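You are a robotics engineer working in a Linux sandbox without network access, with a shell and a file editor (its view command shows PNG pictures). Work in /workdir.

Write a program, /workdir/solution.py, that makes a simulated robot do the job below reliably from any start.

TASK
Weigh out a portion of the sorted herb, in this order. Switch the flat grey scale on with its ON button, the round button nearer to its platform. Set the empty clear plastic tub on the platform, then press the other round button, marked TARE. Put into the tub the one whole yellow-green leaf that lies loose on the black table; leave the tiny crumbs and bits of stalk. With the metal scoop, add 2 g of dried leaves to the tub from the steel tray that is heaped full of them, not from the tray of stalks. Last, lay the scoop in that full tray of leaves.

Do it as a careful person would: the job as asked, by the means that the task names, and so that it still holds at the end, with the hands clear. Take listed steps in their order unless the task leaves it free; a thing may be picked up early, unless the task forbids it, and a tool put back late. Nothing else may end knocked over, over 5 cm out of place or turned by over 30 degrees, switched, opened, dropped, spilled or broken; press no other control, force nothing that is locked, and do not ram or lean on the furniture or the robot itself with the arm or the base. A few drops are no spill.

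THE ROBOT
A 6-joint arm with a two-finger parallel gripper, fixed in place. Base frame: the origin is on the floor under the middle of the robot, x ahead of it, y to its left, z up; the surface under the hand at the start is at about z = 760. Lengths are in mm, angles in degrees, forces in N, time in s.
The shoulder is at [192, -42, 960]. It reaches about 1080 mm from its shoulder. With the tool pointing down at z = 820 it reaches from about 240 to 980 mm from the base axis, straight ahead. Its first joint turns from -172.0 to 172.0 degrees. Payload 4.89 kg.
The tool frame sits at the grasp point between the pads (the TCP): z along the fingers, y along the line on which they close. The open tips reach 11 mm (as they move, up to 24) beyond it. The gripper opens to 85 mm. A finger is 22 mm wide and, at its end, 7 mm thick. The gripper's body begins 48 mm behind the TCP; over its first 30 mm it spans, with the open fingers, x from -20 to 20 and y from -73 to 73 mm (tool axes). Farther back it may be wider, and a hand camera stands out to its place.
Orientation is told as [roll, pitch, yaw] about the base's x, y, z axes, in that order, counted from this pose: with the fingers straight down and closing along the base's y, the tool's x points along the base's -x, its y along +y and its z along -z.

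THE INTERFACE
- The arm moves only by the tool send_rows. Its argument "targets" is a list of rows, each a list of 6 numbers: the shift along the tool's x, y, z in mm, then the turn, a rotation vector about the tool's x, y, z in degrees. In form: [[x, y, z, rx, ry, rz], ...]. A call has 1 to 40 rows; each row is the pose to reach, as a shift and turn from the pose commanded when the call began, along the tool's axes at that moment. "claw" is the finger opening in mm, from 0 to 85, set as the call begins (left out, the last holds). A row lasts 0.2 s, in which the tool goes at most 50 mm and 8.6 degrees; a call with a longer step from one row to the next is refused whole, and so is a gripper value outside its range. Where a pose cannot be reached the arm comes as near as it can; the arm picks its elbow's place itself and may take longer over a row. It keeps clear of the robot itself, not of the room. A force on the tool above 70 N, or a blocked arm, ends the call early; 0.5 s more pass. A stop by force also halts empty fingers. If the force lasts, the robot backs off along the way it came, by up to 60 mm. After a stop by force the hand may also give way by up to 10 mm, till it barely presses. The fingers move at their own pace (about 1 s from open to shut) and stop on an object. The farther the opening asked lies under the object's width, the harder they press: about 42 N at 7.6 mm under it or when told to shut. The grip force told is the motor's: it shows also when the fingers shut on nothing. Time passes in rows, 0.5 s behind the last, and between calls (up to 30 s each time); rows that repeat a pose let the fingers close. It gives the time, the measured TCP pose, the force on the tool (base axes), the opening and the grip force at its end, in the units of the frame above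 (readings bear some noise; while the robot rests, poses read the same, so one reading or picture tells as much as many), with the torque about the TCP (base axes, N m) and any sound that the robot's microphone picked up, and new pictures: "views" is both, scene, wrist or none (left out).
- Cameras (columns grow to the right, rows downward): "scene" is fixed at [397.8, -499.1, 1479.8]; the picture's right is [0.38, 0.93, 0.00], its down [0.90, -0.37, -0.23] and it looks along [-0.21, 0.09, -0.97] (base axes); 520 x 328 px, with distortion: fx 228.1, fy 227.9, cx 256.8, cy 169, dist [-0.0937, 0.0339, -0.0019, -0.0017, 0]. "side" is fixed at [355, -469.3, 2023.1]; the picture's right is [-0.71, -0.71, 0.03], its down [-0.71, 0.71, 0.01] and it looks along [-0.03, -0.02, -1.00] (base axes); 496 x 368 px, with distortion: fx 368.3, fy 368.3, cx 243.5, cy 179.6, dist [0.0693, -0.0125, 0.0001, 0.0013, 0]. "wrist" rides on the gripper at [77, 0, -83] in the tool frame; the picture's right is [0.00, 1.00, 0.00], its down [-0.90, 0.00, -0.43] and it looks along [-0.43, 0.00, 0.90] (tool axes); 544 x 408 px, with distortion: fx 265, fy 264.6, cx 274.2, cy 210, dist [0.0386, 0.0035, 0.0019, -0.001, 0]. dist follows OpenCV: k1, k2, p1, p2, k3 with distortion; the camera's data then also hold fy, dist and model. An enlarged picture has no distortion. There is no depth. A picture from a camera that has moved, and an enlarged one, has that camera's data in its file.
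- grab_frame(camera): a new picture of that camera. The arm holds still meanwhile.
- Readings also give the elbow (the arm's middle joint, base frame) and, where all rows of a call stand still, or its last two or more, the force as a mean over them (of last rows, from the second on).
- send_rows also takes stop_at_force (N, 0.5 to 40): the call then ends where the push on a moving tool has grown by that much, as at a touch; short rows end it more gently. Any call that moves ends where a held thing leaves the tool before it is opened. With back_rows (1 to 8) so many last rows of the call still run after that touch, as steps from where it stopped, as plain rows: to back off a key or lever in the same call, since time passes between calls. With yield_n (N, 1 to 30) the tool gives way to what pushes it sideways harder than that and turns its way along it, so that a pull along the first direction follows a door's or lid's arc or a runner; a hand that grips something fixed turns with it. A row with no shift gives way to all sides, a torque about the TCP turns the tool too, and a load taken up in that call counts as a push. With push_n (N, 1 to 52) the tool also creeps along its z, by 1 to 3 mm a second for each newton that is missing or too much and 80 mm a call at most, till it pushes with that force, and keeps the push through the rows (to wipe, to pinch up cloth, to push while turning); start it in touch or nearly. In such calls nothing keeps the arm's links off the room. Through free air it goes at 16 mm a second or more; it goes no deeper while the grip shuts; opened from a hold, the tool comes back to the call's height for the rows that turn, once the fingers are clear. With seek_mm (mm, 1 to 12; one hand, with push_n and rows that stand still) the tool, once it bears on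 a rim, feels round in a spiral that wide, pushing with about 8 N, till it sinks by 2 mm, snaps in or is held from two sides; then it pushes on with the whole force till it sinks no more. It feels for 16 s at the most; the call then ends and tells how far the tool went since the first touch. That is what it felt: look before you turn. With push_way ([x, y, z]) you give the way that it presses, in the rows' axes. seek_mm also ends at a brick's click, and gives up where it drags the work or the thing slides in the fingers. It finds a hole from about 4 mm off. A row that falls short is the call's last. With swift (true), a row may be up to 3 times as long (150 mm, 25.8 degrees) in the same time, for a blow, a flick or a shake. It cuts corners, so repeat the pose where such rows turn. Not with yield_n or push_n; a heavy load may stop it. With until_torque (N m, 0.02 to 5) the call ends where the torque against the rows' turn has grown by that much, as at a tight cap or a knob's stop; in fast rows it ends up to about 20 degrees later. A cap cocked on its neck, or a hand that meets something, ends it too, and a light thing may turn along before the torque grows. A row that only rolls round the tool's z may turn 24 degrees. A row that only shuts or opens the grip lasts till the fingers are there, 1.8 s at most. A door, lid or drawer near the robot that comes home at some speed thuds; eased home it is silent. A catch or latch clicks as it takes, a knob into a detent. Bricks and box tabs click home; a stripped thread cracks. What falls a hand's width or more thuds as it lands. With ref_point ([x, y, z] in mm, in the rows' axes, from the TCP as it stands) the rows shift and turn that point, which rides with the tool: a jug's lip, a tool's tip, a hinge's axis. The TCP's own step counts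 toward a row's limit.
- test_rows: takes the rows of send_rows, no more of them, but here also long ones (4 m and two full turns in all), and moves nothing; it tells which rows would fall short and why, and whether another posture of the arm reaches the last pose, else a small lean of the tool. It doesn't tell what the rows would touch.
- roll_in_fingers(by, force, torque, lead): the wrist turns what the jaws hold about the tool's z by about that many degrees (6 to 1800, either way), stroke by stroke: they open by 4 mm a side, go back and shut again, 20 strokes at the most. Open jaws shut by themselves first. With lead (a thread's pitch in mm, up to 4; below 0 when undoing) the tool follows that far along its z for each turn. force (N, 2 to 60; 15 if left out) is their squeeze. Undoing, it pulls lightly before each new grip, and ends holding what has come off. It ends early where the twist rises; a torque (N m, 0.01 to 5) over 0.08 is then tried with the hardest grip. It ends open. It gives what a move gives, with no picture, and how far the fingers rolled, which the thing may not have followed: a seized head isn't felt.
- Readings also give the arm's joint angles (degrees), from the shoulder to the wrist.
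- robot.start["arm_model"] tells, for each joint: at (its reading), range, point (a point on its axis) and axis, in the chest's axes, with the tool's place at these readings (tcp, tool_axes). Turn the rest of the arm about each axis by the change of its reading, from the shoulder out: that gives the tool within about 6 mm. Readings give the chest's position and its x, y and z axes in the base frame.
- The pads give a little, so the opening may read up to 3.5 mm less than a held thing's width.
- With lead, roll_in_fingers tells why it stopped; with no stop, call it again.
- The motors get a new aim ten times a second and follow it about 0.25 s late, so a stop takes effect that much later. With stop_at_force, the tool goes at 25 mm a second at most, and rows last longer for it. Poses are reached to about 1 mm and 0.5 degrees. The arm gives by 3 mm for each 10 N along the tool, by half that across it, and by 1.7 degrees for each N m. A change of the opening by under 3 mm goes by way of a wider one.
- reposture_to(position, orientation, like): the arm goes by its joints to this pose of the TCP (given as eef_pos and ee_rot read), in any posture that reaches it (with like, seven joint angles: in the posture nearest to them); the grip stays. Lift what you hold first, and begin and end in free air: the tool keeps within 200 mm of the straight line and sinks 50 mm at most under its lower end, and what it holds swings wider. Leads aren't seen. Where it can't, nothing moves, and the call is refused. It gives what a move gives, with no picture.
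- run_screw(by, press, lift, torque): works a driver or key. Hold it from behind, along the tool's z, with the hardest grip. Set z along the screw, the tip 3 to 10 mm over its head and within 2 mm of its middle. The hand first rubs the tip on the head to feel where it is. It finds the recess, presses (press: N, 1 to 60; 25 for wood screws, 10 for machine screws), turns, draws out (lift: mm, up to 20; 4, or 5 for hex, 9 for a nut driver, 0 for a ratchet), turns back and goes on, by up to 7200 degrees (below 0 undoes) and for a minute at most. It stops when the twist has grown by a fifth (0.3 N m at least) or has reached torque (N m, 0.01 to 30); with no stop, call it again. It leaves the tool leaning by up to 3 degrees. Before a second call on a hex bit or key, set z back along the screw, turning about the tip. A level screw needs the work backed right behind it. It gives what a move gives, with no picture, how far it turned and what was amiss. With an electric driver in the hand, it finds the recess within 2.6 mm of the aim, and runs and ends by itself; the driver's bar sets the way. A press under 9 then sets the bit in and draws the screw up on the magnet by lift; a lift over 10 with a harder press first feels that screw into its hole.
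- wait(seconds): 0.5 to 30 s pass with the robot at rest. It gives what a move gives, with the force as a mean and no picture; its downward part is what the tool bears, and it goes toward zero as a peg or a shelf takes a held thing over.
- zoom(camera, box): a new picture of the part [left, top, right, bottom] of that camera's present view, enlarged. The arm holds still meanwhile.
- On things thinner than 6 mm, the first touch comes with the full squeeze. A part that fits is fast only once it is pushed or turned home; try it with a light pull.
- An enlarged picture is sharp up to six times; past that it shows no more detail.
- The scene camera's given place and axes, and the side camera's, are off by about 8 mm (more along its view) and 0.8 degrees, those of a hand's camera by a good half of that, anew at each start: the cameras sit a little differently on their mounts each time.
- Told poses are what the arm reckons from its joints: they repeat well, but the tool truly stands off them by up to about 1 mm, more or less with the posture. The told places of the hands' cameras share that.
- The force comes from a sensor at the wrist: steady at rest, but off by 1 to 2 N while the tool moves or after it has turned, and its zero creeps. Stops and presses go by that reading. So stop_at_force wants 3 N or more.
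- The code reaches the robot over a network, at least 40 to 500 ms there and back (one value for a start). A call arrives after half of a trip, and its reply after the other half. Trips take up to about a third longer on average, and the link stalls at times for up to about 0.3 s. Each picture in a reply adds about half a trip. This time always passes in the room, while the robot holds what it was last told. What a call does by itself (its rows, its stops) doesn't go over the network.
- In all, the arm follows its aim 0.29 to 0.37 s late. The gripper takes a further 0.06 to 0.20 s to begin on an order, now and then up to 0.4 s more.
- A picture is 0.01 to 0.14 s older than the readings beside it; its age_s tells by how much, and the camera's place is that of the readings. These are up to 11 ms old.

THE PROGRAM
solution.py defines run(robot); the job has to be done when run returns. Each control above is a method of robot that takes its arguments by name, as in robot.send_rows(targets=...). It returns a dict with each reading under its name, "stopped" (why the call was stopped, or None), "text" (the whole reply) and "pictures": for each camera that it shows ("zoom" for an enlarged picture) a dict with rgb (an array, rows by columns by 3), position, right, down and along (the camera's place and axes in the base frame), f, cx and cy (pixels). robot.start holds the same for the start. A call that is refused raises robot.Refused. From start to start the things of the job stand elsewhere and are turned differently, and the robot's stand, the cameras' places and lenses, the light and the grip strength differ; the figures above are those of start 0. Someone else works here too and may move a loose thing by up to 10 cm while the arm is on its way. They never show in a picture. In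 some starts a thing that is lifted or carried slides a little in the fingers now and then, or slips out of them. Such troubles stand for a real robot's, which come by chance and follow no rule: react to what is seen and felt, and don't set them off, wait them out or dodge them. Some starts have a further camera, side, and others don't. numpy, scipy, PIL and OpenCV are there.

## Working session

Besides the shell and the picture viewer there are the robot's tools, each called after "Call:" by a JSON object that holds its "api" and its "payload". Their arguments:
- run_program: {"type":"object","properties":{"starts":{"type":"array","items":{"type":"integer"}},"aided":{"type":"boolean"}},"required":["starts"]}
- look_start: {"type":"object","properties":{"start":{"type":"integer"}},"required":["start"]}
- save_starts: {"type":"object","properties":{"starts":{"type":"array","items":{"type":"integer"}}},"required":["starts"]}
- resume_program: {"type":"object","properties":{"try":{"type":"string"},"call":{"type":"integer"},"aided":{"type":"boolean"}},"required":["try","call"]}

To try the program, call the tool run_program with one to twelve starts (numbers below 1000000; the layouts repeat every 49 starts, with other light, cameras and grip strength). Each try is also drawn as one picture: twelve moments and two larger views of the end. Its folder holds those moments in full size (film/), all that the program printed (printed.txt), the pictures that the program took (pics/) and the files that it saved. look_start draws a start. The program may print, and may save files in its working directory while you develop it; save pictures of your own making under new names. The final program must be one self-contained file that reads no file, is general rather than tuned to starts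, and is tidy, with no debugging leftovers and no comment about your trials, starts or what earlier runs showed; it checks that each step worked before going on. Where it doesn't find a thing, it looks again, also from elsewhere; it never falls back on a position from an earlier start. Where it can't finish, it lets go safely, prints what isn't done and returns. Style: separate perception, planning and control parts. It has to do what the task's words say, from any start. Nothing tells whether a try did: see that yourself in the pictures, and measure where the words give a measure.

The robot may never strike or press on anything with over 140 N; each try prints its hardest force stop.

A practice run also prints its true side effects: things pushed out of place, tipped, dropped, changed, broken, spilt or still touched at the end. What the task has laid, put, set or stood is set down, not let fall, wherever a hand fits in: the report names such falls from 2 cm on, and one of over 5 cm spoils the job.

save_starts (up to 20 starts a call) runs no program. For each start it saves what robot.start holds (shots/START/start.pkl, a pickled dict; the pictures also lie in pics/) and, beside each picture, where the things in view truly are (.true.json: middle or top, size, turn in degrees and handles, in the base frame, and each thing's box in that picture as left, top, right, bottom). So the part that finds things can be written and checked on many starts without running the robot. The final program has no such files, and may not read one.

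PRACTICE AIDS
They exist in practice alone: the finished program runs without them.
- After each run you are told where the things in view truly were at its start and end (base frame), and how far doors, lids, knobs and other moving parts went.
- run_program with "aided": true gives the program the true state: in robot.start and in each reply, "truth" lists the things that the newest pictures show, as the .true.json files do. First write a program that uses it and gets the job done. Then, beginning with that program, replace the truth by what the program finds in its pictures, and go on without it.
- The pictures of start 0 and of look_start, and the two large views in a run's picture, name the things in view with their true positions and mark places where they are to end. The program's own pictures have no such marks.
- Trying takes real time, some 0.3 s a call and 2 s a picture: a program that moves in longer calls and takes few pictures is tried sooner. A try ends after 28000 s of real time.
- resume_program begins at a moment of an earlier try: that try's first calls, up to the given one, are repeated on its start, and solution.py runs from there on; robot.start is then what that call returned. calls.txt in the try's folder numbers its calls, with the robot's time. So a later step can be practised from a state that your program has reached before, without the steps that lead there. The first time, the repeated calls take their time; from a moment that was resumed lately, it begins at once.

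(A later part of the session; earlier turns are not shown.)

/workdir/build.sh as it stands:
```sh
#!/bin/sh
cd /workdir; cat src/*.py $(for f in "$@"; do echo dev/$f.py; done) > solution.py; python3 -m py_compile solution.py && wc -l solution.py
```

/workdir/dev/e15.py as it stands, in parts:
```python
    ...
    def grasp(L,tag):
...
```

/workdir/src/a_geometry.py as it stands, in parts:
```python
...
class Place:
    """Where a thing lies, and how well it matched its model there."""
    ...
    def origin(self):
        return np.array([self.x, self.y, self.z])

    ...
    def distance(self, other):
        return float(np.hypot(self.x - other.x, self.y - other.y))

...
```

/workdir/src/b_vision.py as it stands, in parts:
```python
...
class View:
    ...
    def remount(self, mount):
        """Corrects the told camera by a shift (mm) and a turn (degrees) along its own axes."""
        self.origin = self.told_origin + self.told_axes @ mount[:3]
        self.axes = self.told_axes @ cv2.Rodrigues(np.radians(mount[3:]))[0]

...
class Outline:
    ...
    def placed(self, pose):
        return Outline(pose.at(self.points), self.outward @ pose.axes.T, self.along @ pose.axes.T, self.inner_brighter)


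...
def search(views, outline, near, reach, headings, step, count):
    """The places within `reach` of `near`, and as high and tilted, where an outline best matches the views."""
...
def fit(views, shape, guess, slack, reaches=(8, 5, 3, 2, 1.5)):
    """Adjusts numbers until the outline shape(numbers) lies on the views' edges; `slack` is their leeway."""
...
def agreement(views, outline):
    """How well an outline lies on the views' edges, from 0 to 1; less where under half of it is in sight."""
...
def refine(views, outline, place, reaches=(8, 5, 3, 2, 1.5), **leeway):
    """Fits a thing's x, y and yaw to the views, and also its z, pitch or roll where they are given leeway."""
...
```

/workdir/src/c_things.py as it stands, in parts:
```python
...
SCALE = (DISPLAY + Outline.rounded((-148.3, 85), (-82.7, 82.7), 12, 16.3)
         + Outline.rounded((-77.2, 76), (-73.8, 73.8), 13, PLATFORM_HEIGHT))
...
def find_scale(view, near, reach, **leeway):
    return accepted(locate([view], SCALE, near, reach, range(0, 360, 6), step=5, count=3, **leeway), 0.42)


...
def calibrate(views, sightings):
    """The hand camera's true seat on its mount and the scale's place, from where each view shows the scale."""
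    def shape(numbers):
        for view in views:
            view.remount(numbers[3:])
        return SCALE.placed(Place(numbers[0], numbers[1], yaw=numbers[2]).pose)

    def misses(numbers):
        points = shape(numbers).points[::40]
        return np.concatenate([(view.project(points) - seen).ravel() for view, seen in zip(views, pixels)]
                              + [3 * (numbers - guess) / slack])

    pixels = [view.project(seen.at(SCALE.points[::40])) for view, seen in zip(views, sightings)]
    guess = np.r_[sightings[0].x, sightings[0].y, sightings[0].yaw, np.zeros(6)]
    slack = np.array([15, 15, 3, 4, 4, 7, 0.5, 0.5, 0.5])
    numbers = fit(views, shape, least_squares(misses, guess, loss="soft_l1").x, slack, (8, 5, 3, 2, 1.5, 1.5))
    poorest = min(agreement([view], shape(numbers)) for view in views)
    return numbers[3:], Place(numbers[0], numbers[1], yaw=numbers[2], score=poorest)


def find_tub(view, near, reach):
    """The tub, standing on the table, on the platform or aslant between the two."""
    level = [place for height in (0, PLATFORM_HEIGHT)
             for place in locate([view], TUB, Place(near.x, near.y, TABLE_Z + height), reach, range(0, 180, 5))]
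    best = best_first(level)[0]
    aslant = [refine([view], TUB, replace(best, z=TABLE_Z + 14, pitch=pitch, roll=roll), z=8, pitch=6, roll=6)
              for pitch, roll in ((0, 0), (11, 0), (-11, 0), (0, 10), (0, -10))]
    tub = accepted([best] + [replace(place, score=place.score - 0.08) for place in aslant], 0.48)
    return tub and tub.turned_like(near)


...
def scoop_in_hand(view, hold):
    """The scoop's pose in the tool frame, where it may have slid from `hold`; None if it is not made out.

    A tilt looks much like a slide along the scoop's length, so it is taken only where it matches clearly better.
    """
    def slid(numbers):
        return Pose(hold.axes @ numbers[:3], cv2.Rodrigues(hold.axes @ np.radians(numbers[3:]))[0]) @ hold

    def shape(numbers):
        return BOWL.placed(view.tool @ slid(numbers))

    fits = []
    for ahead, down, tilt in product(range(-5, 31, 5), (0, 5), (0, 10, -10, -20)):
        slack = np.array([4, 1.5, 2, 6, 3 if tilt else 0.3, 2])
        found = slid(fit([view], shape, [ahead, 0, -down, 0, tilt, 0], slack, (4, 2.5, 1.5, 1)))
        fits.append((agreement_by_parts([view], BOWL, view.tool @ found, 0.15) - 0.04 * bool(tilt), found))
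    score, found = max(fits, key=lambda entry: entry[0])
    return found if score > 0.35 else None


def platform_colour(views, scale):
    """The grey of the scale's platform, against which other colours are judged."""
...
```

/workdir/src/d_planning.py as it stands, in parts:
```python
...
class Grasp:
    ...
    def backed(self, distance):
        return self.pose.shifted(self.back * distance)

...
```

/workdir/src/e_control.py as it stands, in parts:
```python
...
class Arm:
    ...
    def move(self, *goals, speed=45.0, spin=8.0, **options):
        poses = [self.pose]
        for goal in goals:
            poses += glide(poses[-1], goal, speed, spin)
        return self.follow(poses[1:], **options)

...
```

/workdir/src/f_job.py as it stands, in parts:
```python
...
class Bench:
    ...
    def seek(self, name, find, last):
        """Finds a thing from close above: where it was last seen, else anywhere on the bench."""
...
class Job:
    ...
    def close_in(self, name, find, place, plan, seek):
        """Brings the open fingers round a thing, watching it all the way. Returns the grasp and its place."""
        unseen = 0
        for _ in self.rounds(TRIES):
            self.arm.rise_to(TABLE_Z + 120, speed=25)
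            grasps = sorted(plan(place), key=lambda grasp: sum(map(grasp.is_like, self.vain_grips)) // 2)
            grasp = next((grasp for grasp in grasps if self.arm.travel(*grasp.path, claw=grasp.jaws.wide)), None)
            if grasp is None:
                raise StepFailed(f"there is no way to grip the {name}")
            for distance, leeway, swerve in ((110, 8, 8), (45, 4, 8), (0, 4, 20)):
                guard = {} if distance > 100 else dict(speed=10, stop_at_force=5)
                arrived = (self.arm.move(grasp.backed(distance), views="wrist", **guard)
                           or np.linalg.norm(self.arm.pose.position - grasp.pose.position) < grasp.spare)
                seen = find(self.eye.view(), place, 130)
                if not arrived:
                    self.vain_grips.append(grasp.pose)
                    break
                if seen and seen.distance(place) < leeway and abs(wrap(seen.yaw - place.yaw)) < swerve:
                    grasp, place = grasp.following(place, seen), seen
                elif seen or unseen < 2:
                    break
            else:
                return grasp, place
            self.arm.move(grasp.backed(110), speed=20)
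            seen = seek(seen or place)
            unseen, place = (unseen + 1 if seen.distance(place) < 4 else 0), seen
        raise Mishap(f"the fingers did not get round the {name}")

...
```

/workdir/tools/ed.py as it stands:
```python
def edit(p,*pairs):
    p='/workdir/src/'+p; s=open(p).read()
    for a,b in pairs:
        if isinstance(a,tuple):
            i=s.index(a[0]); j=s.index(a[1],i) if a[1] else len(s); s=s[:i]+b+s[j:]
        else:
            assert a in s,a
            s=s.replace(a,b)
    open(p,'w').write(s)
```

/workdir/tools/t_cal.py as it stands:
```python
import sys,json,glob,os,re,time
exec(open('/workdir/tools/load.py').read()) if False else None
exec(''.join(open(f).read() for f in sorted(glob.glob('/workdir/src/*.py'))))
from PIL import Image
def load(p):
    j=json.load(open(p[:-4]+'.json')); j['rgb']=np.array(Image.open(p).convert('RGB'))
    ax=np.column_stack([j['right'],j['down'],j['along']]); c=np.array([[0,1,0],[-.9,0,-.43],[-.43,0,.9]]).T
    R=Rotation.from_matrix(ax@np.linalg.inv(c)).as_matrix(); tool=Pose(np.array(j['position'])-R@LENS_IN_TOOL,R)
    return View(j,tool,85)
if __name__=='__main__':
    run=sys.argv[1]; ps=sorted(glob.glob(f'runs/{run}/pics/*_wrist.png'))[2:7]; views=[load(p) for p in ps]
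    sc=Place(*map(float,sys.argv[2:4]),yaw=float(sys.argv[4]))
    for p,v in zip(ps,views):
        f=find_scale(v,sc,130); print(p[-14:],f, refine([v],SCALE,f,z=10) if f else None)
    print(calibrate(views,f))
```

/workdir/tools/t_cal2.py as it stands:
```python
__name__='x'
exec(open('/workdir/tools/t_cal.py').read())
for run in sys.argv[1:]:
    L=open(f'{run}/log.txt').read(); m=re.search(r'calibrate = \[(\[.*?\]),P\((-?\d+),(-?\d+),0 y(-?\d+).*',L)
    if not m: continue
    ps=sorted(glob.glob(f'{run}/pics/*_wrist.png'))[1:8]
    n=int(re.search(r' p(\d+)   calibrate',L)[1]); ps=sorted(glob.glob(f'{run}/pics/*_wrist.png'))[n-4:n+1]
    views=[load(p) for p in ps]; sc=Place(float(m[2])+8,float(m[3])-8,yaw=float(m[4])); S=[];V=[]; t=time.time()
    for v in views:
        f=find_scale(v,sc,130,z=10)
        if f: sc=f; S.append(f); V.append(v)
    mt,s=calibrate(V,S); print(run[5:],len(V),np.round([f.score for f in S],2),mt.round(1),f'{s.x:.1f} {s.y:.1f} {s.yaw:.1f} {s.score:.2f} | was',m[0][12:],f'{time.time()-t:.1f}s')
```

```bash
cd /workdir && grep -n "leaf" runs/052_start65/log.txt | head -120 | cut -c1-220
```

```text
1:249s #1 > add_leaf
4:262s #8 > seek leaf
5:268s #10 p4   find_leaf = None
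6:272s #12 p5   find_leaf = None
7:275s #14 p6   find_leaf = P(596,-101,0 y-51 p-0 r-0 s0.81)
8:279s #16 p7   find_leaf = None
9:283s #18 p8   find_leaf = None
10:286s #20 p9   find_leaf = P(595,-102,0 y-49 p-0 r-0 s0.84)
12:286s #20 > draw_leaf_out
13:286s #20 p9   draw_leaf_out = False
14:286s #20 > close_in leaf
15:294s #23 p10   find_leaf = P(595,-102,0 y-49 p-0 r-0 s0.82)
16:298s #24 p11   find_leaf = P(595,-101,0 y-48 p-0 r-0 s0.82)
17:301s #25 p12   find_leaf = P(594,-101,0 y-46 p-0 r-0 s0.72)
21:MISHAP the fingers did not get a good hold of the leaf
28:319s #35 > seek leaf
29:324s #37 p16   find_leaf = P(594,-100,0 y-43 p-0 r-0 s0.68)
31:324s #37 > draw_leaf_out
32:324s #37 p16   draw_leaf_out = False
33:324s #37 > close_in leaf
34:332s #40 p17   find_leaf = P(595,-101,0 y-51 p-0 r-0 s0.86)
35:333s #41 > seek leaf
36:337s #43 p18   find_leaf = P(594,-100,0 y-41 p-0 r-0 s0.66)
38:344s #46 p19   find_leaf = P(596,-101,0 y-50 p-0 r-0 s0.89)
39:346s #47 > seek leaf
40:350s #49 p20   find_leaf = P(595,-100,0 y-42 p-0 r-0 s0.66)
42:357s #52 p21   find_leaf = P(595,-101,0 y-50 p-0 r-0 s0.87)
43:358s #53 > seek leaf
44:362s #55 p22   find_leaf = P(595,-99,0 y-39 p-0 r-0 s0.66)
46:369s #58 p23   find_leaf = P(595,-101,0 y-52 p-0 r-0 s0.89)
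47:371s #59 > seek leaf
48:375s #61 p24   find_leaf = P(594,-99,0 y-39 p-0 r-0 s0.59)
50:382s #64 p25   find_leaf = P(595,-102,0 y-52 p-0 r-0 s0.90)
51:383s #65 > seek leaf
52:387s #67 p26   find_leaf = P(594,-100,0 y-40 p-0 r-0 s0.62)
54:394s #70 p27   find_leaf = P(595,-101,0 y-51 p-0 r-0 s0.90)
55:396s #71 > seek leaf
56:400s #73 p28   find_leaf = P(594,-100,0 y-38 p-0 r-0 s0.58)
58:406s #76 p29   find_leaf = P(595,-101,0 y-51 p-0 r-0 s0.92)
59:408s #77 > seek leaf
60:412s #79 p30   find_leaf = P(594,-99,0 y-39 p-0 r-0 s0.64)
62:419s #82 p31   find_leaf = P(595,-101,0 y-52 p-0 r-0 s0.91)
63:420s #83 > seek leaf
64:424s #85 p32   find_leaf = P(595,-99,0 y-38 p-0 r-0 s0.57)
66:MISHAP the fingers did not get round the leaf
67:424s #85 close_in raised Mishap('the fingers did not get round the leaf')
74:433s #91 > seek leaf
75:438s #93 p36   find_leaf = P(595,-100,0 y-41 p-0 r-0 s0.66)
77:438s #93 > draw_leaf_out
78:438s #93 p36   draw_leaf_out = False
79:438s #93 > close_in leaf
80:446s #96 p37   find_leaf = P(595,-101,0 y-51 p-0 r-0 s0.88)
81:448s #97 > seek leaf
82:452s #99 p38   find_leaf = P(595,-99,0 y-39 p-0 r-0 s0.64)
84:459s #102 p39   find_leaf = P(595,-101,0 y-51 p-0 r-0 s0.87)
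85:460s #103 > seek leaf
86:464s #105 p40   find_leaf = P(594,-100,0 y-42 p-0 r-0 s0.66)
88:472s #108 p41   find_leaf = P(595,-101,0 y-51 p-0 r-0 s0.91)
89:473s #109 > seek leaf
90:477s #111 p42   find_leaf = P(595,-99,0 y-41 p-0 r-0 s0.58)
92:484s #114 p43   find_leaf = P(595,-101,0 y-52 p-0 r-0 s0.87)
93:486s #115 > seek leaf
94:490s #117 p44   find_leaf = P(594,-99,0 y-38 p-0 r-0 s0.60)
96:496s #120 p45   find_leaf = P(595,-101,0 y-51 p-0 r-0 s0.91)
97:498s #121 > seek leaf
98:502s #123 p46   find_leaf = P(594,-99,0 y-40 p-0 r-0 s0.62)
100:509s #126 p47   find_leaf = P(595,-101,0 y-51 p-0 r-0 s0.89)
101:510s #127 > seek leaf
102:514s #129 p48   find_leaf = P(595,-100,0 y-42 p-0 r-0 s0.65)
104:522s #132 p49   find_leaf = P(595,-101,0 y-51 p-0 r-0 s0.87)
105:523s #133 > seek leaf
106:527s #135 p50   find_leaf = P(595,-99,0 y-41 p-0 r-0 s0.61)
108:534s #138 p51   find_leaf = P(595,-101,0 y-51 p-0 r-0 s0.88)
109:536s #139 > seek leaf
110:540s #141 p52   find_leaf = None
111:543s #143 p53   find_leaf = P(595,-99,0 y-39 p-0 r-0 s0.63)
113:MISHAP the fingers did not get round the leaf
114:543s #143 close_in raised Mishap('the fingers did not get round the leaf')
121:552s #149 > seek leaf
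122:557s #151 p57   find_leaf = P(595,-99,0 y-41 p-0 r-0 s0.65)
124:557s #151 > draw_leaf_out
125:557s #151 p57   draw_leaf_out = False
126:557s #151 > close_in leaf
127:565s #154 p58   find_leaf = P(595,-101,0 y-51 p-0 r-0 s0.88)
128:567s #155 > seek leaf
129:571s #157 p59   find_leaf = P(594,-99,0 y-39 p-0 r-0 s0.61)
131:578s #160 p60   find_leaf = P(595,-101,0 y-51 p-0 r-0 s0.87)
132:579s #161 > seek leaf
133:583s #163 p61   find_leaf = P(594,-99,0 y-40 p-0 r-0 s0.61)
135:590s #166 p62   find_leaf = P(595,-101,0 y-51 p-0 r-0 s0.88)
136:592s #167 > seek leaf
137:596s #169 p63   find_leaf = P(594,-100,0 y-41 p-0 r-0 s0.57)
139:603s #172 p64   find_leaf = P(595,-101,0 y-51 p-0 r-0 s0.89)
140:604s #173 > seek leaf
141:608s #175 p65   find_leaf = P(594,-99,0 y-40 p-0 r-0 s0.60)
143:615s #178 p66   find_leaf = P(595,-101,0 y-51 p-0 r-0 s0.89)
144:617s #179 > seek leaf
145:621s #181 p67   find_leaf = P(595,-99,0 y-42 p-0 r-0 s0.67)
147:628s #184 p68   find_leaf = P(596,-101,0 y-51 p-0 r-0 s0.90)
148:629s #185 > seek leaf
149:634s #187 p69   find_leaf = P(594,-100,0 y-40 p-0 r-0 s0.65)
151:641s #190 p70   find_leaf = P(595,-101,0 y-51 p-0 r-0 s0.88)
152:642s #191 > seek leaf
153:646s #193 p71   find_leaf = P(594,-100,0 y-42 p-0 r-0 s0.59)
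155:653s #196 p72   find_leaf = P(595,-101,0 y-50 p-0 r-0 s0.90)
156:657s #197 p73   find_leaf = P(594,-101,0 y-49 p-0 r-0 s0.67)
157:660s #198 p74   find_leaf = None
161:MISHAP the fingers did not get a good hold of the leaf
168:678s #208 > seek leaf
169:683s #210 p78   find_leaf = P(597,-98,0 y-62 p-0 r-0 s0.90)
171:683s #210 > draw_leaf_out
172:683s #210 p78   draw_leaf_out = False
173:683s #210 > close_in leaf
174:692s #213 p79   find_leaf = P(597,-99,0 y-66 p-0 r-0 s0.90)
175:696s #214 p80   find_leaf = P(597,-98,0 y-64 p-0 r-0 s0.74)
176:699s #215 p81   find_leaf = P(597,-98,0 y-61 p-0 r-0 s0.71)
180:MISHAP the fingers did not get a good hold of the leaf
187:717s #225 > seek leaf
188:722s #227 p85   find_leaf = P(598,-98,0 y-59 p-0 r-0 s0.92)
190:722s #227 > draw_leaf_out
```

```bash
cd /workdir && cat > /tmp/e1.py <<'EOF'
exec(open('/workdir/tools/ed.py').read())
edit('c_things.py',(("    numbers = fit(views, shape, least_squares","def find_tub"),
'''    fits = []
    for first in (guess, least_squares(misses, guess, loss="soft_l1").x):
        numbers = fit(views, shape, first, slack, (8, 5, 3, 2, 1.5, 1.5))
        fits.append((min(agreement([view], shape(numbers)) for view in views), numbers))
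    poorest, numbers = max(fits, key=lambda entry: entry[0])
    shape(numbers)
    return numbers[3:], Place(numbers[0], numbers[1], yaw=numbers[2], score=poorest)


'''))
edit('f_job.py',('''            self.arm.move(grasp.backed(110), speed=20)
            seen = seek(seen or place)
''','''            self.arm.move(grasp.backed(110), speed=20)
            only_turned = arrived and seen and seen.distance(place) < leeway and seen.score > place.score
            seen = seen if only_turned else seek(seen or place)
'''))
EOF
python3 /tmp/e1.py; grep -n -A24 "^def calibrate" src/c_things.py;  timeout 500 python3 tools/t_cal2.py runs/046_start26 runs/047_start69 runs/046_start3; ./build.sh aid2 r3
```

```text
67:def calibrate(views, sightings):
68-    """The hand camera's true seat on its mount and the scale's place, from where each view shows the scale."""
69-    def shape(numbers):
70-        for view in views:
71-            view.remount(numbers[3:])
72-        return SCALE.placed(Place(numbers[0], numbers[1], yaw=numbers[2]).pose)
73-
74-    def misses(numbers):
75-        points = shape(numbers).points[::40]
76-        return np.concatenate([(view.project(points) - seen).ravel() for view, seen in zip(views, pixels)]
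77-                              + [3 * (numbers - guess) / slack])
78-
79-    pixels = [view.project(seen.at(SCALE.points[::40])) for view, seen in zip(views, sightings)]
80-    guess = np.r_[sightings[0].x, sightings[0].y, sightings[0].yaw, np.zeros(6)]
81-    slack = np.array([15, 15, 3, 4, 4, 7, 0.5, 0.5, 0.5])
82-    fits = []
83-    for first in (guess, least_squares(misses, guess, loss="soft_l1").x):
84-        numbers = fit(views, shape, first, slack, (8, 5, 3, 2, 1.5, 1.5))
85-        fits.append((min(agreement([view], shape(numbers)) for view in views), numbers))
86-    poorest, numbers = max(fits, key=lambda entry: entry[0])
87-    shape(numbers)
88-    return numbers[3:], Place(numbers[0], numbers[1], yaw=numbers[2], score=poorest)
89-
90-
91-def find_tub(view, near, reach):
046_start26 5 [0.83 0.85 0.84 0.85 0.83] [  3.3   4.  -11.3   0.3   0.7  -0.5] 306.1 -587.1 315.7 0.66 | was [[0.0, 3.8, -11.2, 0.3, 1.1, -0.0],P(306,-587,0 y315 p0 r0 s0.80)] 0.6s
047_start69 5 [0.78 0.73 0.8  0.8  0.78] [ -4.1 -10.2  -9.8  -0.4  -0.5  -0.3] 630.9 -300.6 0.1 0.74 | was [[-0.6, -6.1, -9.0, -0.3, -0.4, -0.3],P(635,-304,0 y0 p0 r0 s0.28)] 0.6s
046_start3 5 [0.82 0.81 0.84 0.83 0.81] [-3.8 -0.9  1.2 -0.1  0.3  0.1] 305.1 -587.8 314.2 0.79 | was [[-3.8, -0.9, 1.2, -0.1, 0.3, 0.1],P(305,-588,0 y314 p0 r0 s0.79)] 0.6s
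2058 solution.py
```

```bash
cd /workdir && grep -n -A16 "^def calibrate" dev/src_046/c_things.py; cat > /tmp/t.py <<'EOF'
__name__='x'
exec(open('/workdir/tools/t_cal.py').read())
run='runs/046_start26'
L=open(f'{run}/log.txt').read(); m=re.search(r'calibrate = \[(\[.*?\]),P\((-?\d+),(-?\d+),0 y(-?\d+).*',L)
n=int(re.search(r' p(\d+)   calibrate',L)[1]); ps=sorted(glob.glob(f'{run}/pics/*_wrist.png'))[n-4:n+1]
print(ps); print(L[:1500])
views=[load(p) for p in ps]; sc=Place(float(m[2])+8,float(m[3])-8,yaw=float(m[4])); S=[];V=[]
for v in views:
    f=find_scale(v,sc,130,z=10); print(f)
    if f: sc=f; S.append(f); V.append(v)
def shape(numbers):
    for view in V: view.remount(numbers[3:])
    return SCALE.placed(Place(numbers[0], numbers[1], yaw=numbers[2]).pose)
slack = np.array([15, 15, 3, 4, 4, 7, 0.5, 0.5, 0.5])
for g in (np.r_[S[0].x,S[0].y,S[0].yaw,np.zeros(6)],np.r_[S[-1].x,S[-1].y,S[-1].yaw,np.zeros(6)],np.r_[306,-587,315,0.0, 3.8, -11.2, 0.3, 1.1, -0.0]):
    n=fit(V,shape,g,slack,(8,5,3,2,1.5,1.5)); print(n.round(1),[round(agreement([v],shape(n)),2) for v in V])
    for k in range(3):
        n=fit(V,shape,n,slack,(5,3,2,1.5,1.5)); print('   ',n.round(1),[round(agreement([v],shape(n)),2) for v in V])
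EOF
python3 /tmp/t.py
```

```text
67:def calibrate(views, scale):
68-    """The hand camera's true seat on its mount and the scale's place, from views of the scale."""
69-    def shape(numbers):
70-        for view in views:
71-            view.remount(numbers[3:])
72-        return SCALE.placed(Place(numbers[0], numbers[1], yaw=numbers[2]).pose)
73-
74-    numbers = fit(views, shape, np.r_[scale.x, scale.y, scale.yaw, np.zeros(6)],
75-                  np.array([15, 15, 3, 4, 4, 7, 0.5, 0.5, 0.5]), (14, 10, 7, 5, 3, 2, 1.5, 1.5))
76-    poorest = min(agreement([view], shape(numbers)) for view in views)
77-    return numbers[3:], Place(numbers[0], numbers[1], yaw=numbers[2], score=poorest)
78-
79-
80-def find_tub(view, near, reach):
81-    """The tub, standing on the table, on the platform or aslant between the two."""
82-    level = [place for height in (0, PLATFORM_HEIGHT)
83-             for place in locate([view], TUB, Place(near.x, near.y, TABLE_Z + height), reach, range(0, 180, 5))]
['runs/046_start26/pics/004_wrist.png', 'runs/046_start26/pics/007_wrist.png', 'runs/046_start26/pics/009_wrist.png', 'runs/046_start26/pics/012_wrist.png', 'runs/046_start26/pics/014_wrist.png']
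0s #0 > survey
20s #12 p6   calibrate = [[0.0, 3.8, -11.2, 0.3, 1.1, -0.0],P(306,-587,0 y315 p0 r0 s0.80)]
20s #12 > seek_trays
     no: would fall short: row 3 (row 3: joint 3 at its end (1 is at the shoulder); short by 74.0 mm and 16.0 degrees; 
     no: would fall short: row 4, 5, 6, 7, 8 (row 4: joint 6 at its end (1 is at the shoulder); short by 37.0 mm and 23
24s #16 p7   find_trays = [P(700,-559,0 y135 p0 r0 s1.00),P(556,-741,0 y135 p0 r0 s0.28)]
24s #16 > switch_on
29s #19 p9   read_display = blank
29s #19 > press
32s #21 p10   check_scale = None
34s #22 p11   check_scale = None
   stop: stopped in row 10: the force on the tool changed by as much as was asked; the commanded po [226.0, -528.7, 801.2] [0.1, -0.4, 1.6]
    ['heard: click']
39s #24 p12   press = view
41s #26 p13   read_display = 0
41s #26 > place_tub
41s #26 > seek tub
45s #28 p14   find_tub = P(35,-649,0 y-5 p-0 r-0 s0.84)
48s #30 p15   find_tub = P(34,-649,0 y-5 p-0 r-0 s0.84)
48s #30 p15   seek = P(34,-649,0 y-5 p-0 r-0 s0.84)
48s #30 > close_in tub
     no: would fall short: row 2, 3, 4, 5, 6, 7 (row 2: the arm would meet the robot's body; short by 7.0 mm and 3.0 de
     no: would fall short: row 4, 5, 6, 7, 8, 9, 10, 11, 12, 13, 14 (row 4: joint 6 at its end (1 is at the shoulder); 
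     no: would fall short: row 4, 5, 6, 7, 8, 9 (row 4: joint 6 at its end (1 is at the shoulder); short by 19.0 mm and
     no: would fall short: row 7, 8, 9, 10, 11, 12, 13, 14 (row 7: the arm would meet the robot's bod
Place(x=300.23418183903624, y=-594.6570762130353, z=747.5129243519974, yaw=314.89713089362004, pitch=0.0, roll=0.0, score=0.8318547063917932)
Place(x=310.90706824785616, y=-591.5005165155457, z=748.1500689461418, yaw=315.17006220176484, pitch=0.0, roll=0.0, score=0.8505312605145183)
Place(x=301.88489538116994, y=-592.2736220043464, z=748.2614721145391, yaw=314.90086057108834, pitch=0.0, roll=0.0, score=0.8447599975645876)
Place(x=301.19911160872147, y=-583.1737364582945, z=748.3536099846585, yaw=314.86034910961183, pitch=0.0, roll=0.0, score=0.8480157591964803)
Place(x=301.7719455087892, y=-583.1021195289964, z=747.9662886145586, yaw=315.0467113747744, pitch=0.0, roll=0.0, score=0.8258900404599661)
[ 3.031e+02 -5.903e+02  3.140e+02  3.300e+00  1.400e+00 -4.200e+00
  4.000e-01 -1.000e-01  9.000e-01] [0.58, 0.43, 0.52, 0.44, 0.49]
    [ 3.060e+02 -5.872e+02  3.155e+02  2.600e+00  3.700e+00 -1.150e+01
  3.000e-01  7.000e-01 -3.000e-01] [0.72, 0.84, 0.82, 0.81, 0.79]
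    [ 3.062e+02 -5.870e+02  3.159e+02  3.200e+00  4.100e+00 -1.120e+01
  4.000e-01  7.000e-01 -7.000e-01] [0.67, 0.84, 0.83, 0.83, 0.81]
    [ 3.062e+02 -5.870e+02  3.161e+02  3.100e+00  4.100e+00 -1.120e+01
  4.000e-01  8.000e-01 -9.000e-01] [0.68, 0.84, 0.83, 0.83, 0.81]
[ 3.030e+02 -5.853e+02  3.148e+02  9.000e-01  8.200e+00 -2.000e+00
  1.100e+00 -2.000e-01  4.000e-01] [0.34, 0.35, 0.29, 0.55, 0.52]
    [ 3.029e+02 -5.854e+02  3.145e+02  1.000e+00  9.200e+00 -2.400e+00
  1.300e+00 -3.000e-01  8.000e-01] [0.34, 0.35, 0.29, 0.55, 0.53]
    [ 3.029e+02 -5.857e+02  3.139e+02  1.200e+00  9.500e+00 -3.200e+00
  1.300e+00 -5.000e-01  1.500e+00] [0.33, 0.33, 0.31, 0.57, 0.52]
    [ 302.8 -585.8  313.5    1.4    8.2   -4.8    1.1   -0.6    1.9] [0.33, 0.33, 0.33, 0.61, 0.52]
[ 3.062e+02 -5.871e+02  3.158e+02  3.100e+00  4.000e+00 -1.120e+01
  3.000e-01  7.000e-01 -6.000e-01] [0.68, 0.84, 0.83, 0.83, 0.81]
    [ 3.062e+02 -5.870e+02  3.160e+02  3.200e+00  4.100e+00 -1.120e+01
  4.000e-01  8.000e-01 -8.000e-01] [0.68, 0.84, 0.83, 0.83, 0.81]
    [ 3.063e+02 -5.869e+02  3.161e+02  3.100e+00  4.200e+00 -1.120e+01
  4.000e-01  8.000e-01 -9.000e-01] [0.68, 0.84, 0.83, 0.83, 0.81]
    [ 3.063e+02 -5.869e+02  3.162e+02  3.100e+00  4.200e+00 -1.120e+01
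  4.000e-01  8.000e-01 -1.000e+00] [0.68, 0.84, 0.83, 0.83, 0.81]
```

```bash
cd /workdir && cat >> /tmp/t.py <<'EOF'
print('----')
for v in V: v.remount(np.array([0.0, 3.8, -11.2, 0.3, 1.1, -0.0]))
for v in V: print(refine([v],SCALE,Place(306,-587,yaw=315)), v.origin.round())
EOF
python3 /tmp/t.py | sed -n '/----/,$p'; ls runs/046_start26/pics | head -30; head -20 runs/046_start26/calls.txt | cut -c1-200
```

```text
----
Place(x=305.6056953549757, y=-587.7101440231957, z=760.0, yaw=315.18583831241125, pitch=0.0, roll=0.0, score=0.8214847780335466) [ 286. -563. 1222.]
Place(x=306.0811883050577, y=-587.3059065152574, z=760.0, yaw=315.33594622725957, pitch=0.0, roll=0.0, score=0.8236137954183356) [ 281. -574. 1092.]
Place(x=305.94626617008066, y=-587.3117597685019, z=760.0, yaw=315.22416249925857, pitch=0.0, roll=0.0, score=0.8248020912301988) [ 295. -571. 1093.]
Place(x=306.140949242757, y=-587.3299326354346, z=760.0, yaw=315.24662088540106, pitch=0.0, roll=0.0, score=0.8364830828596479) [ 281. -574. 1092.]
Place(x=305.46267114479787, y=-586.5238370361136, z=760.0, yaw=315.5099692322504, pitch=0.0, roll=0.0, score=0.777552973712222) [ 279. -565. 1003.]
000_scene.json
000_scene.png
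000_side.json
000_side.png
000_wrist.json
000_wrist.png
002_wrist.json
002_wrist.png
004_wrist.json
004_wrist.png
007_wrist.json
007_wrist.png
009_wrist.json
009_wrist.png
012_wrist.json
012_wrist.png
014_wrist.json
014_wrist.png
019_wrist.json
019_wrist.png
022_wrist.json
022_wrist.png
023_zoom.json
023_zoom.png
025_wrist.json
025_wrist.png
027_wrist.json
027_wrist.png
030_wrist.json
030_wrist.png
1 1.1 s send_rows
2 1.4 s grab_frame
3 2.9 s test_rows
4 5.6 s send_rows
5 6.2 s test_rows
6 9.6 s send_rows
7 10.2 s test_rows
8 13.5 s send_rows
9 14.1 s test_rows
10 17.5 s send_rows
11 18.2 s test_rows
12 19.8 s send_rows
13 20.4 s test_rows
14 20.7 s test_rows
15 21.0 s test_rows
16 24.5 s send_rows
17 25.1 s test_rows
18 28.6 s send_rows
19 29.0 s zoom
20 29.5 s test_rows
```

```bash
cd /workdir && cat > /tmp/e1.py <<'EOF'
exec(open('/workdir/tools/ed.py').read())
edit('c_things.py',("numbers = fit(views, shape, first, slack, (8, 5, 3, 2, 1.5, 1.5))","numbers = fit(views, shape, first, slack, reaches)"),
('''    for first in (guess, least_squares(misses, guess, loss="soft_l1").x):''',
'''    for first, reaches in product((guess, least_squares(misses, guess, loss="soft_l1").x),
                                  ((14, 10, 7, 5, 3, 2, 1.5, 1.5), (5, 3, 2, 1.5, 1.5))):'''))
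EOF
python3 /tmp/e1.py; timeout 500 python3 tools/t_cal2.py runs/046_start26 runs/047_start69 runs/046_start3 runs/047_start62 runs/047_start57
```

```text
046_start26 5 [0.83 0.85 0.84 0.85 0.83] [  3.3   4.  -11.3   0.3   0.7  -0.5] 306.1 -587.1 315.7 0.66 | was [[0.0, 3.8, -11.2, 0.3, 1.1, -0.0],P(306,-587,0 y315 p0 r0 s0.80)] 0.8s
047_start69 5 [0.78 0.73 0.8  0.8  0.78] [ -4.1 -10.2  -9.8  -0.4  -0.5  -0.3] 630.9 -300.6 0.1 0.74 | was [[-0.6, -6.1, -9.0, -0.3, -0.4, -0.3],P(635,-304,0 y0 p0 r0 s0.28)] 0.8s
046_start3 5 [0.82 0.81 0.84 0.83 0.81] [-3.8 -0.9  1.2 -0.1  0.3  0.1] 305.1 -587.8 314.2 0.79 | was [[-3.8, -0.9, 1.2, -0.1, 0.3, 0.1],P(305,-588,0 y314 p0 r0 s0.79)] 0.8s
047_start62 5 [0.84 0.79 0.86 0.85 0.83] [-8.3  2.6  0.4  0.3 -0.1  0.1] 632.4 -299.1 -0.5 0.79 | was [[-8.3, 2.6, 0.4, 0.3, -0.1, 0.0],P(632,-299,0 y-1 p0 r0 s0.79)] 0.8s
047_start57 5 [0.76 0.79 0.78 0.78 0.78] [-2.3  1.3  8.6 -0.   1.  -0.5] 631.3 -301.3 0.9 0.74 | was [[-2.2, 1.3, 8.6, -0.0, 1.0, -0.4],P(631,-301,0 y1 p0 r0 s0.74)] 0.8s
```

```bash
cd /workdir && cat >> /tmp/t.py <<'EOF'
print('====')
np.set_printoptions(suppress=True)
for v in V: v.remount(np.zeros(6))
last=find_scale(V[-1],S[-1],130); print(last)
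for g in (np.r_[last.x,last.y,last.yaw,np.zeros(6)],np.r_[S[-1].x,S[-1].y,S[-1].yaw,np.zeros(6)],np.r_[306,-587,315.3,0.0, 3.8, -11.2, 0.3, 1.1, -0.0]):
  for re_ in ((14,10,7,5,3,2,1.5,1.5),(3,2,1.5,1.5),(2,1.5,1.5)):
    n=fit(V,shape,g,slack,re_); print(n.round(1),[round(agreement([v],shape(n)),2) for v in V])
EOF
python3 /tmp/t.py | sed -n '/====/,$p'
```

```text
====
Place(x=301.77178666060973, y=-583.1015674564146, z=747.9662886145586, yaw=315.04916743867193, pitch=0.0, roll=0.0, score=0.8257496068891556)
[ 306.1 -587.2  315.6    3.4    3.9  -11.3    0.3    0.6   -0.4] [0.66, 0.84, 0.83, 0.84, 0.81]
[ 301.5 -584.   315.1   -0.6    4.8    2.2    0.9    0.1   -0.1] [0.31, 0.23, 0.33, 0.32, 0.36]
[ 301.8 -583.2  315.3   -1.7    1.6    0.7    0.4    0.3   -0.1] [0.27, 0.22, 0.34, 0.3, 0.37]
[ 306.1 -587.2  315.6    3.4    3.9  -11.3    0.3    0.6   -0.4] [0.66, 0.84, 0.83, 0.84, 0.81]
[ 301.4 -583.9  315.    -1.1    5.     2.3    1.     0.1    0. ] [0.32, 0.23, 0.33, 0.33, 0.36]
[ 301.8 -583.2  315.3   -1.7    1.7    0.7    0.4    0.3   -0.1] [0.27, 0.22, 0.34, 0.3, 0.37]
[ 306.2 -587.1  315.8    3.1    4.   -11.2    0.3    0.7   -0.6] [0.68, 0.84, 0.83, 0.83, 0.81]
[ 306.2 -587.1  315.8    3.1    4.   -11.2    0.3    0.7   -0.6] [0.68, 0.84, 0.83, 0.83, 0.81]
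[ 306.2 -587.1  315.8    3.1    4.   -11.2    0.3    0.7   -0.6] [0.68, 0.84, 0.83, 0.83, 0.81]
```

```bash
cd /workdir && diff dev/src_046/b_vision.py src/b_vision.py; diff dev/src_046/c_things.py src/c_things.py | head -60; cat runs/046_start26/pics/004_wrist.json; echo; cat runs/046_start26/pics/014_wrist.json
```

```text
271c271
< def locate(views, outline, near, reach, headings, step=3.0, count=4):
---
> def locate(views, outline, near, reach, headings, step=3.0, count=4, **leeway):
274c274
<     return best_first(refine(views, outline, place) for place in rough)
---
>     return best_first(refine(views, outline, place, **leeway) for place in rough)
52,53c52,53
< def find_scale(view, near, reach):
<     return accepted(locate([view], SCALE, near, reach, range(0, 360, 6), step=5, count=3), 0.42)
---
> def find_scale(view, near, reach, **leeway):
>     return accepted(locate([view], SCALE, near, reach, range(0, 360, 6), step=5, count=3, **leeway), 0.42)
67,68c67,68
< def calibrate(views, scale):
<     """The hand camera's true seat on its mount and the scale's place, from views of the scale."""
---
> def calibrate(views, sightings):
>     """The hand camera's true seat on its mount and the scale's place, from where each view shows the scale."""
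74,76c74,88
<     numbers = fit(views, shape, np.r_[scale.x, scale.y, scale.yaw, np.zeros(6)],
<                   np.array([15, 15, 3, 4, 4, 7, 0.5, 0.5, 0.5]), (14, 10, 7, 5, 3, 2, 1.5, 1.5))
<     poorest = min(agreement([view], shape(numbers)) for view in views)
---
>     def misses(numbers):
>         points = shape(numbers).points[::40]
>         return np.concatenate([(view.project(points) - seen).ravel() for view, seen in zip(views, pixels)]
>                               + [3 * (numbers - guess) / slack])
> 
>     pixels = [view.project(seen.at(SCALE.points[::40])) for view, seen in zip(views, sightings)]
>     guess = np.r_[sightings[0].x, sightings[0].y, sightings[0].yaw, np.zeros(6)]
>     slack = np.array([15, 15, 3, 4, 4, 7, 0.5, 0.5, 0.5])
>     fits = []
>     for first, reaches in product((guess, least_squares(misses, guess, loss="soft_l1").x),
>                                   ((14, 10, 7, 5, 3, 2, 1.5, 1.5), (5, 3, 2, 1.5, 1.5))):
>         numbers = fit(views, shape, first, slack, reaches)
>         fits.append((min(agreement([view], shape(numbers)) for view in views), numbers))
>     poorest, numbers = max(fits, key=lambda entry: entry[0])
>     shape(numbers)
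170c182
< def plant_mask(rgb, grey, least=0.2):
---
> def plant_mask(rgb, grey, least=0.2, greenest=-0.1):
174c186
<     return ((lesser - blue) / (lesser + 0.1) > least) & (redness > -0.1) & (redness < 0.45)
---
>     return ((lesser - blue) / (lesser + 0.1) > least) & (redness > greenest) & (redness < 0.45)
182c194
<     mask = (plant_mask(rgb, grey, 0.24) & seen).astype(np.uint8)
---
>     mask = (plant_mask(rgb, grey, 0.24, greenest=-0.3) & seen).astype(np.uint8)
{"position": [285.4, -562.1, 1210.2], "right": [0.7109, 0.7033, -0.0006], "down": [0.685, -0.6925, 0.2262], "along": [0.1588, -0.1612, -0.974], "f": 265.0, "cx": 274.2, "cy": 210.0, "fy": 264.6, "dist": [0.0386, 0.0035, 0.0019, -0.001, 0], "model": "radial", "age_s": 0.111}
{"position": [280.2, -564.5, 990.8], "right": [0.6886, -0.7252, -0.0045], "down": [-0.706, -0.6718, 0.2241], "along": [-0.1656, -0.1512, -0.9745], "f": 265.0, "cx": 274.2, "cy": 210.0, "fy": 264.6, "dist": [0.0386, 0.0035, 0.0019, -0.001, 0], "model": "radial", "age_s": 0.141}
```

```bash
cd /workdir && ./build.sh aid2 r3
```

```text
2059 solution.py
```

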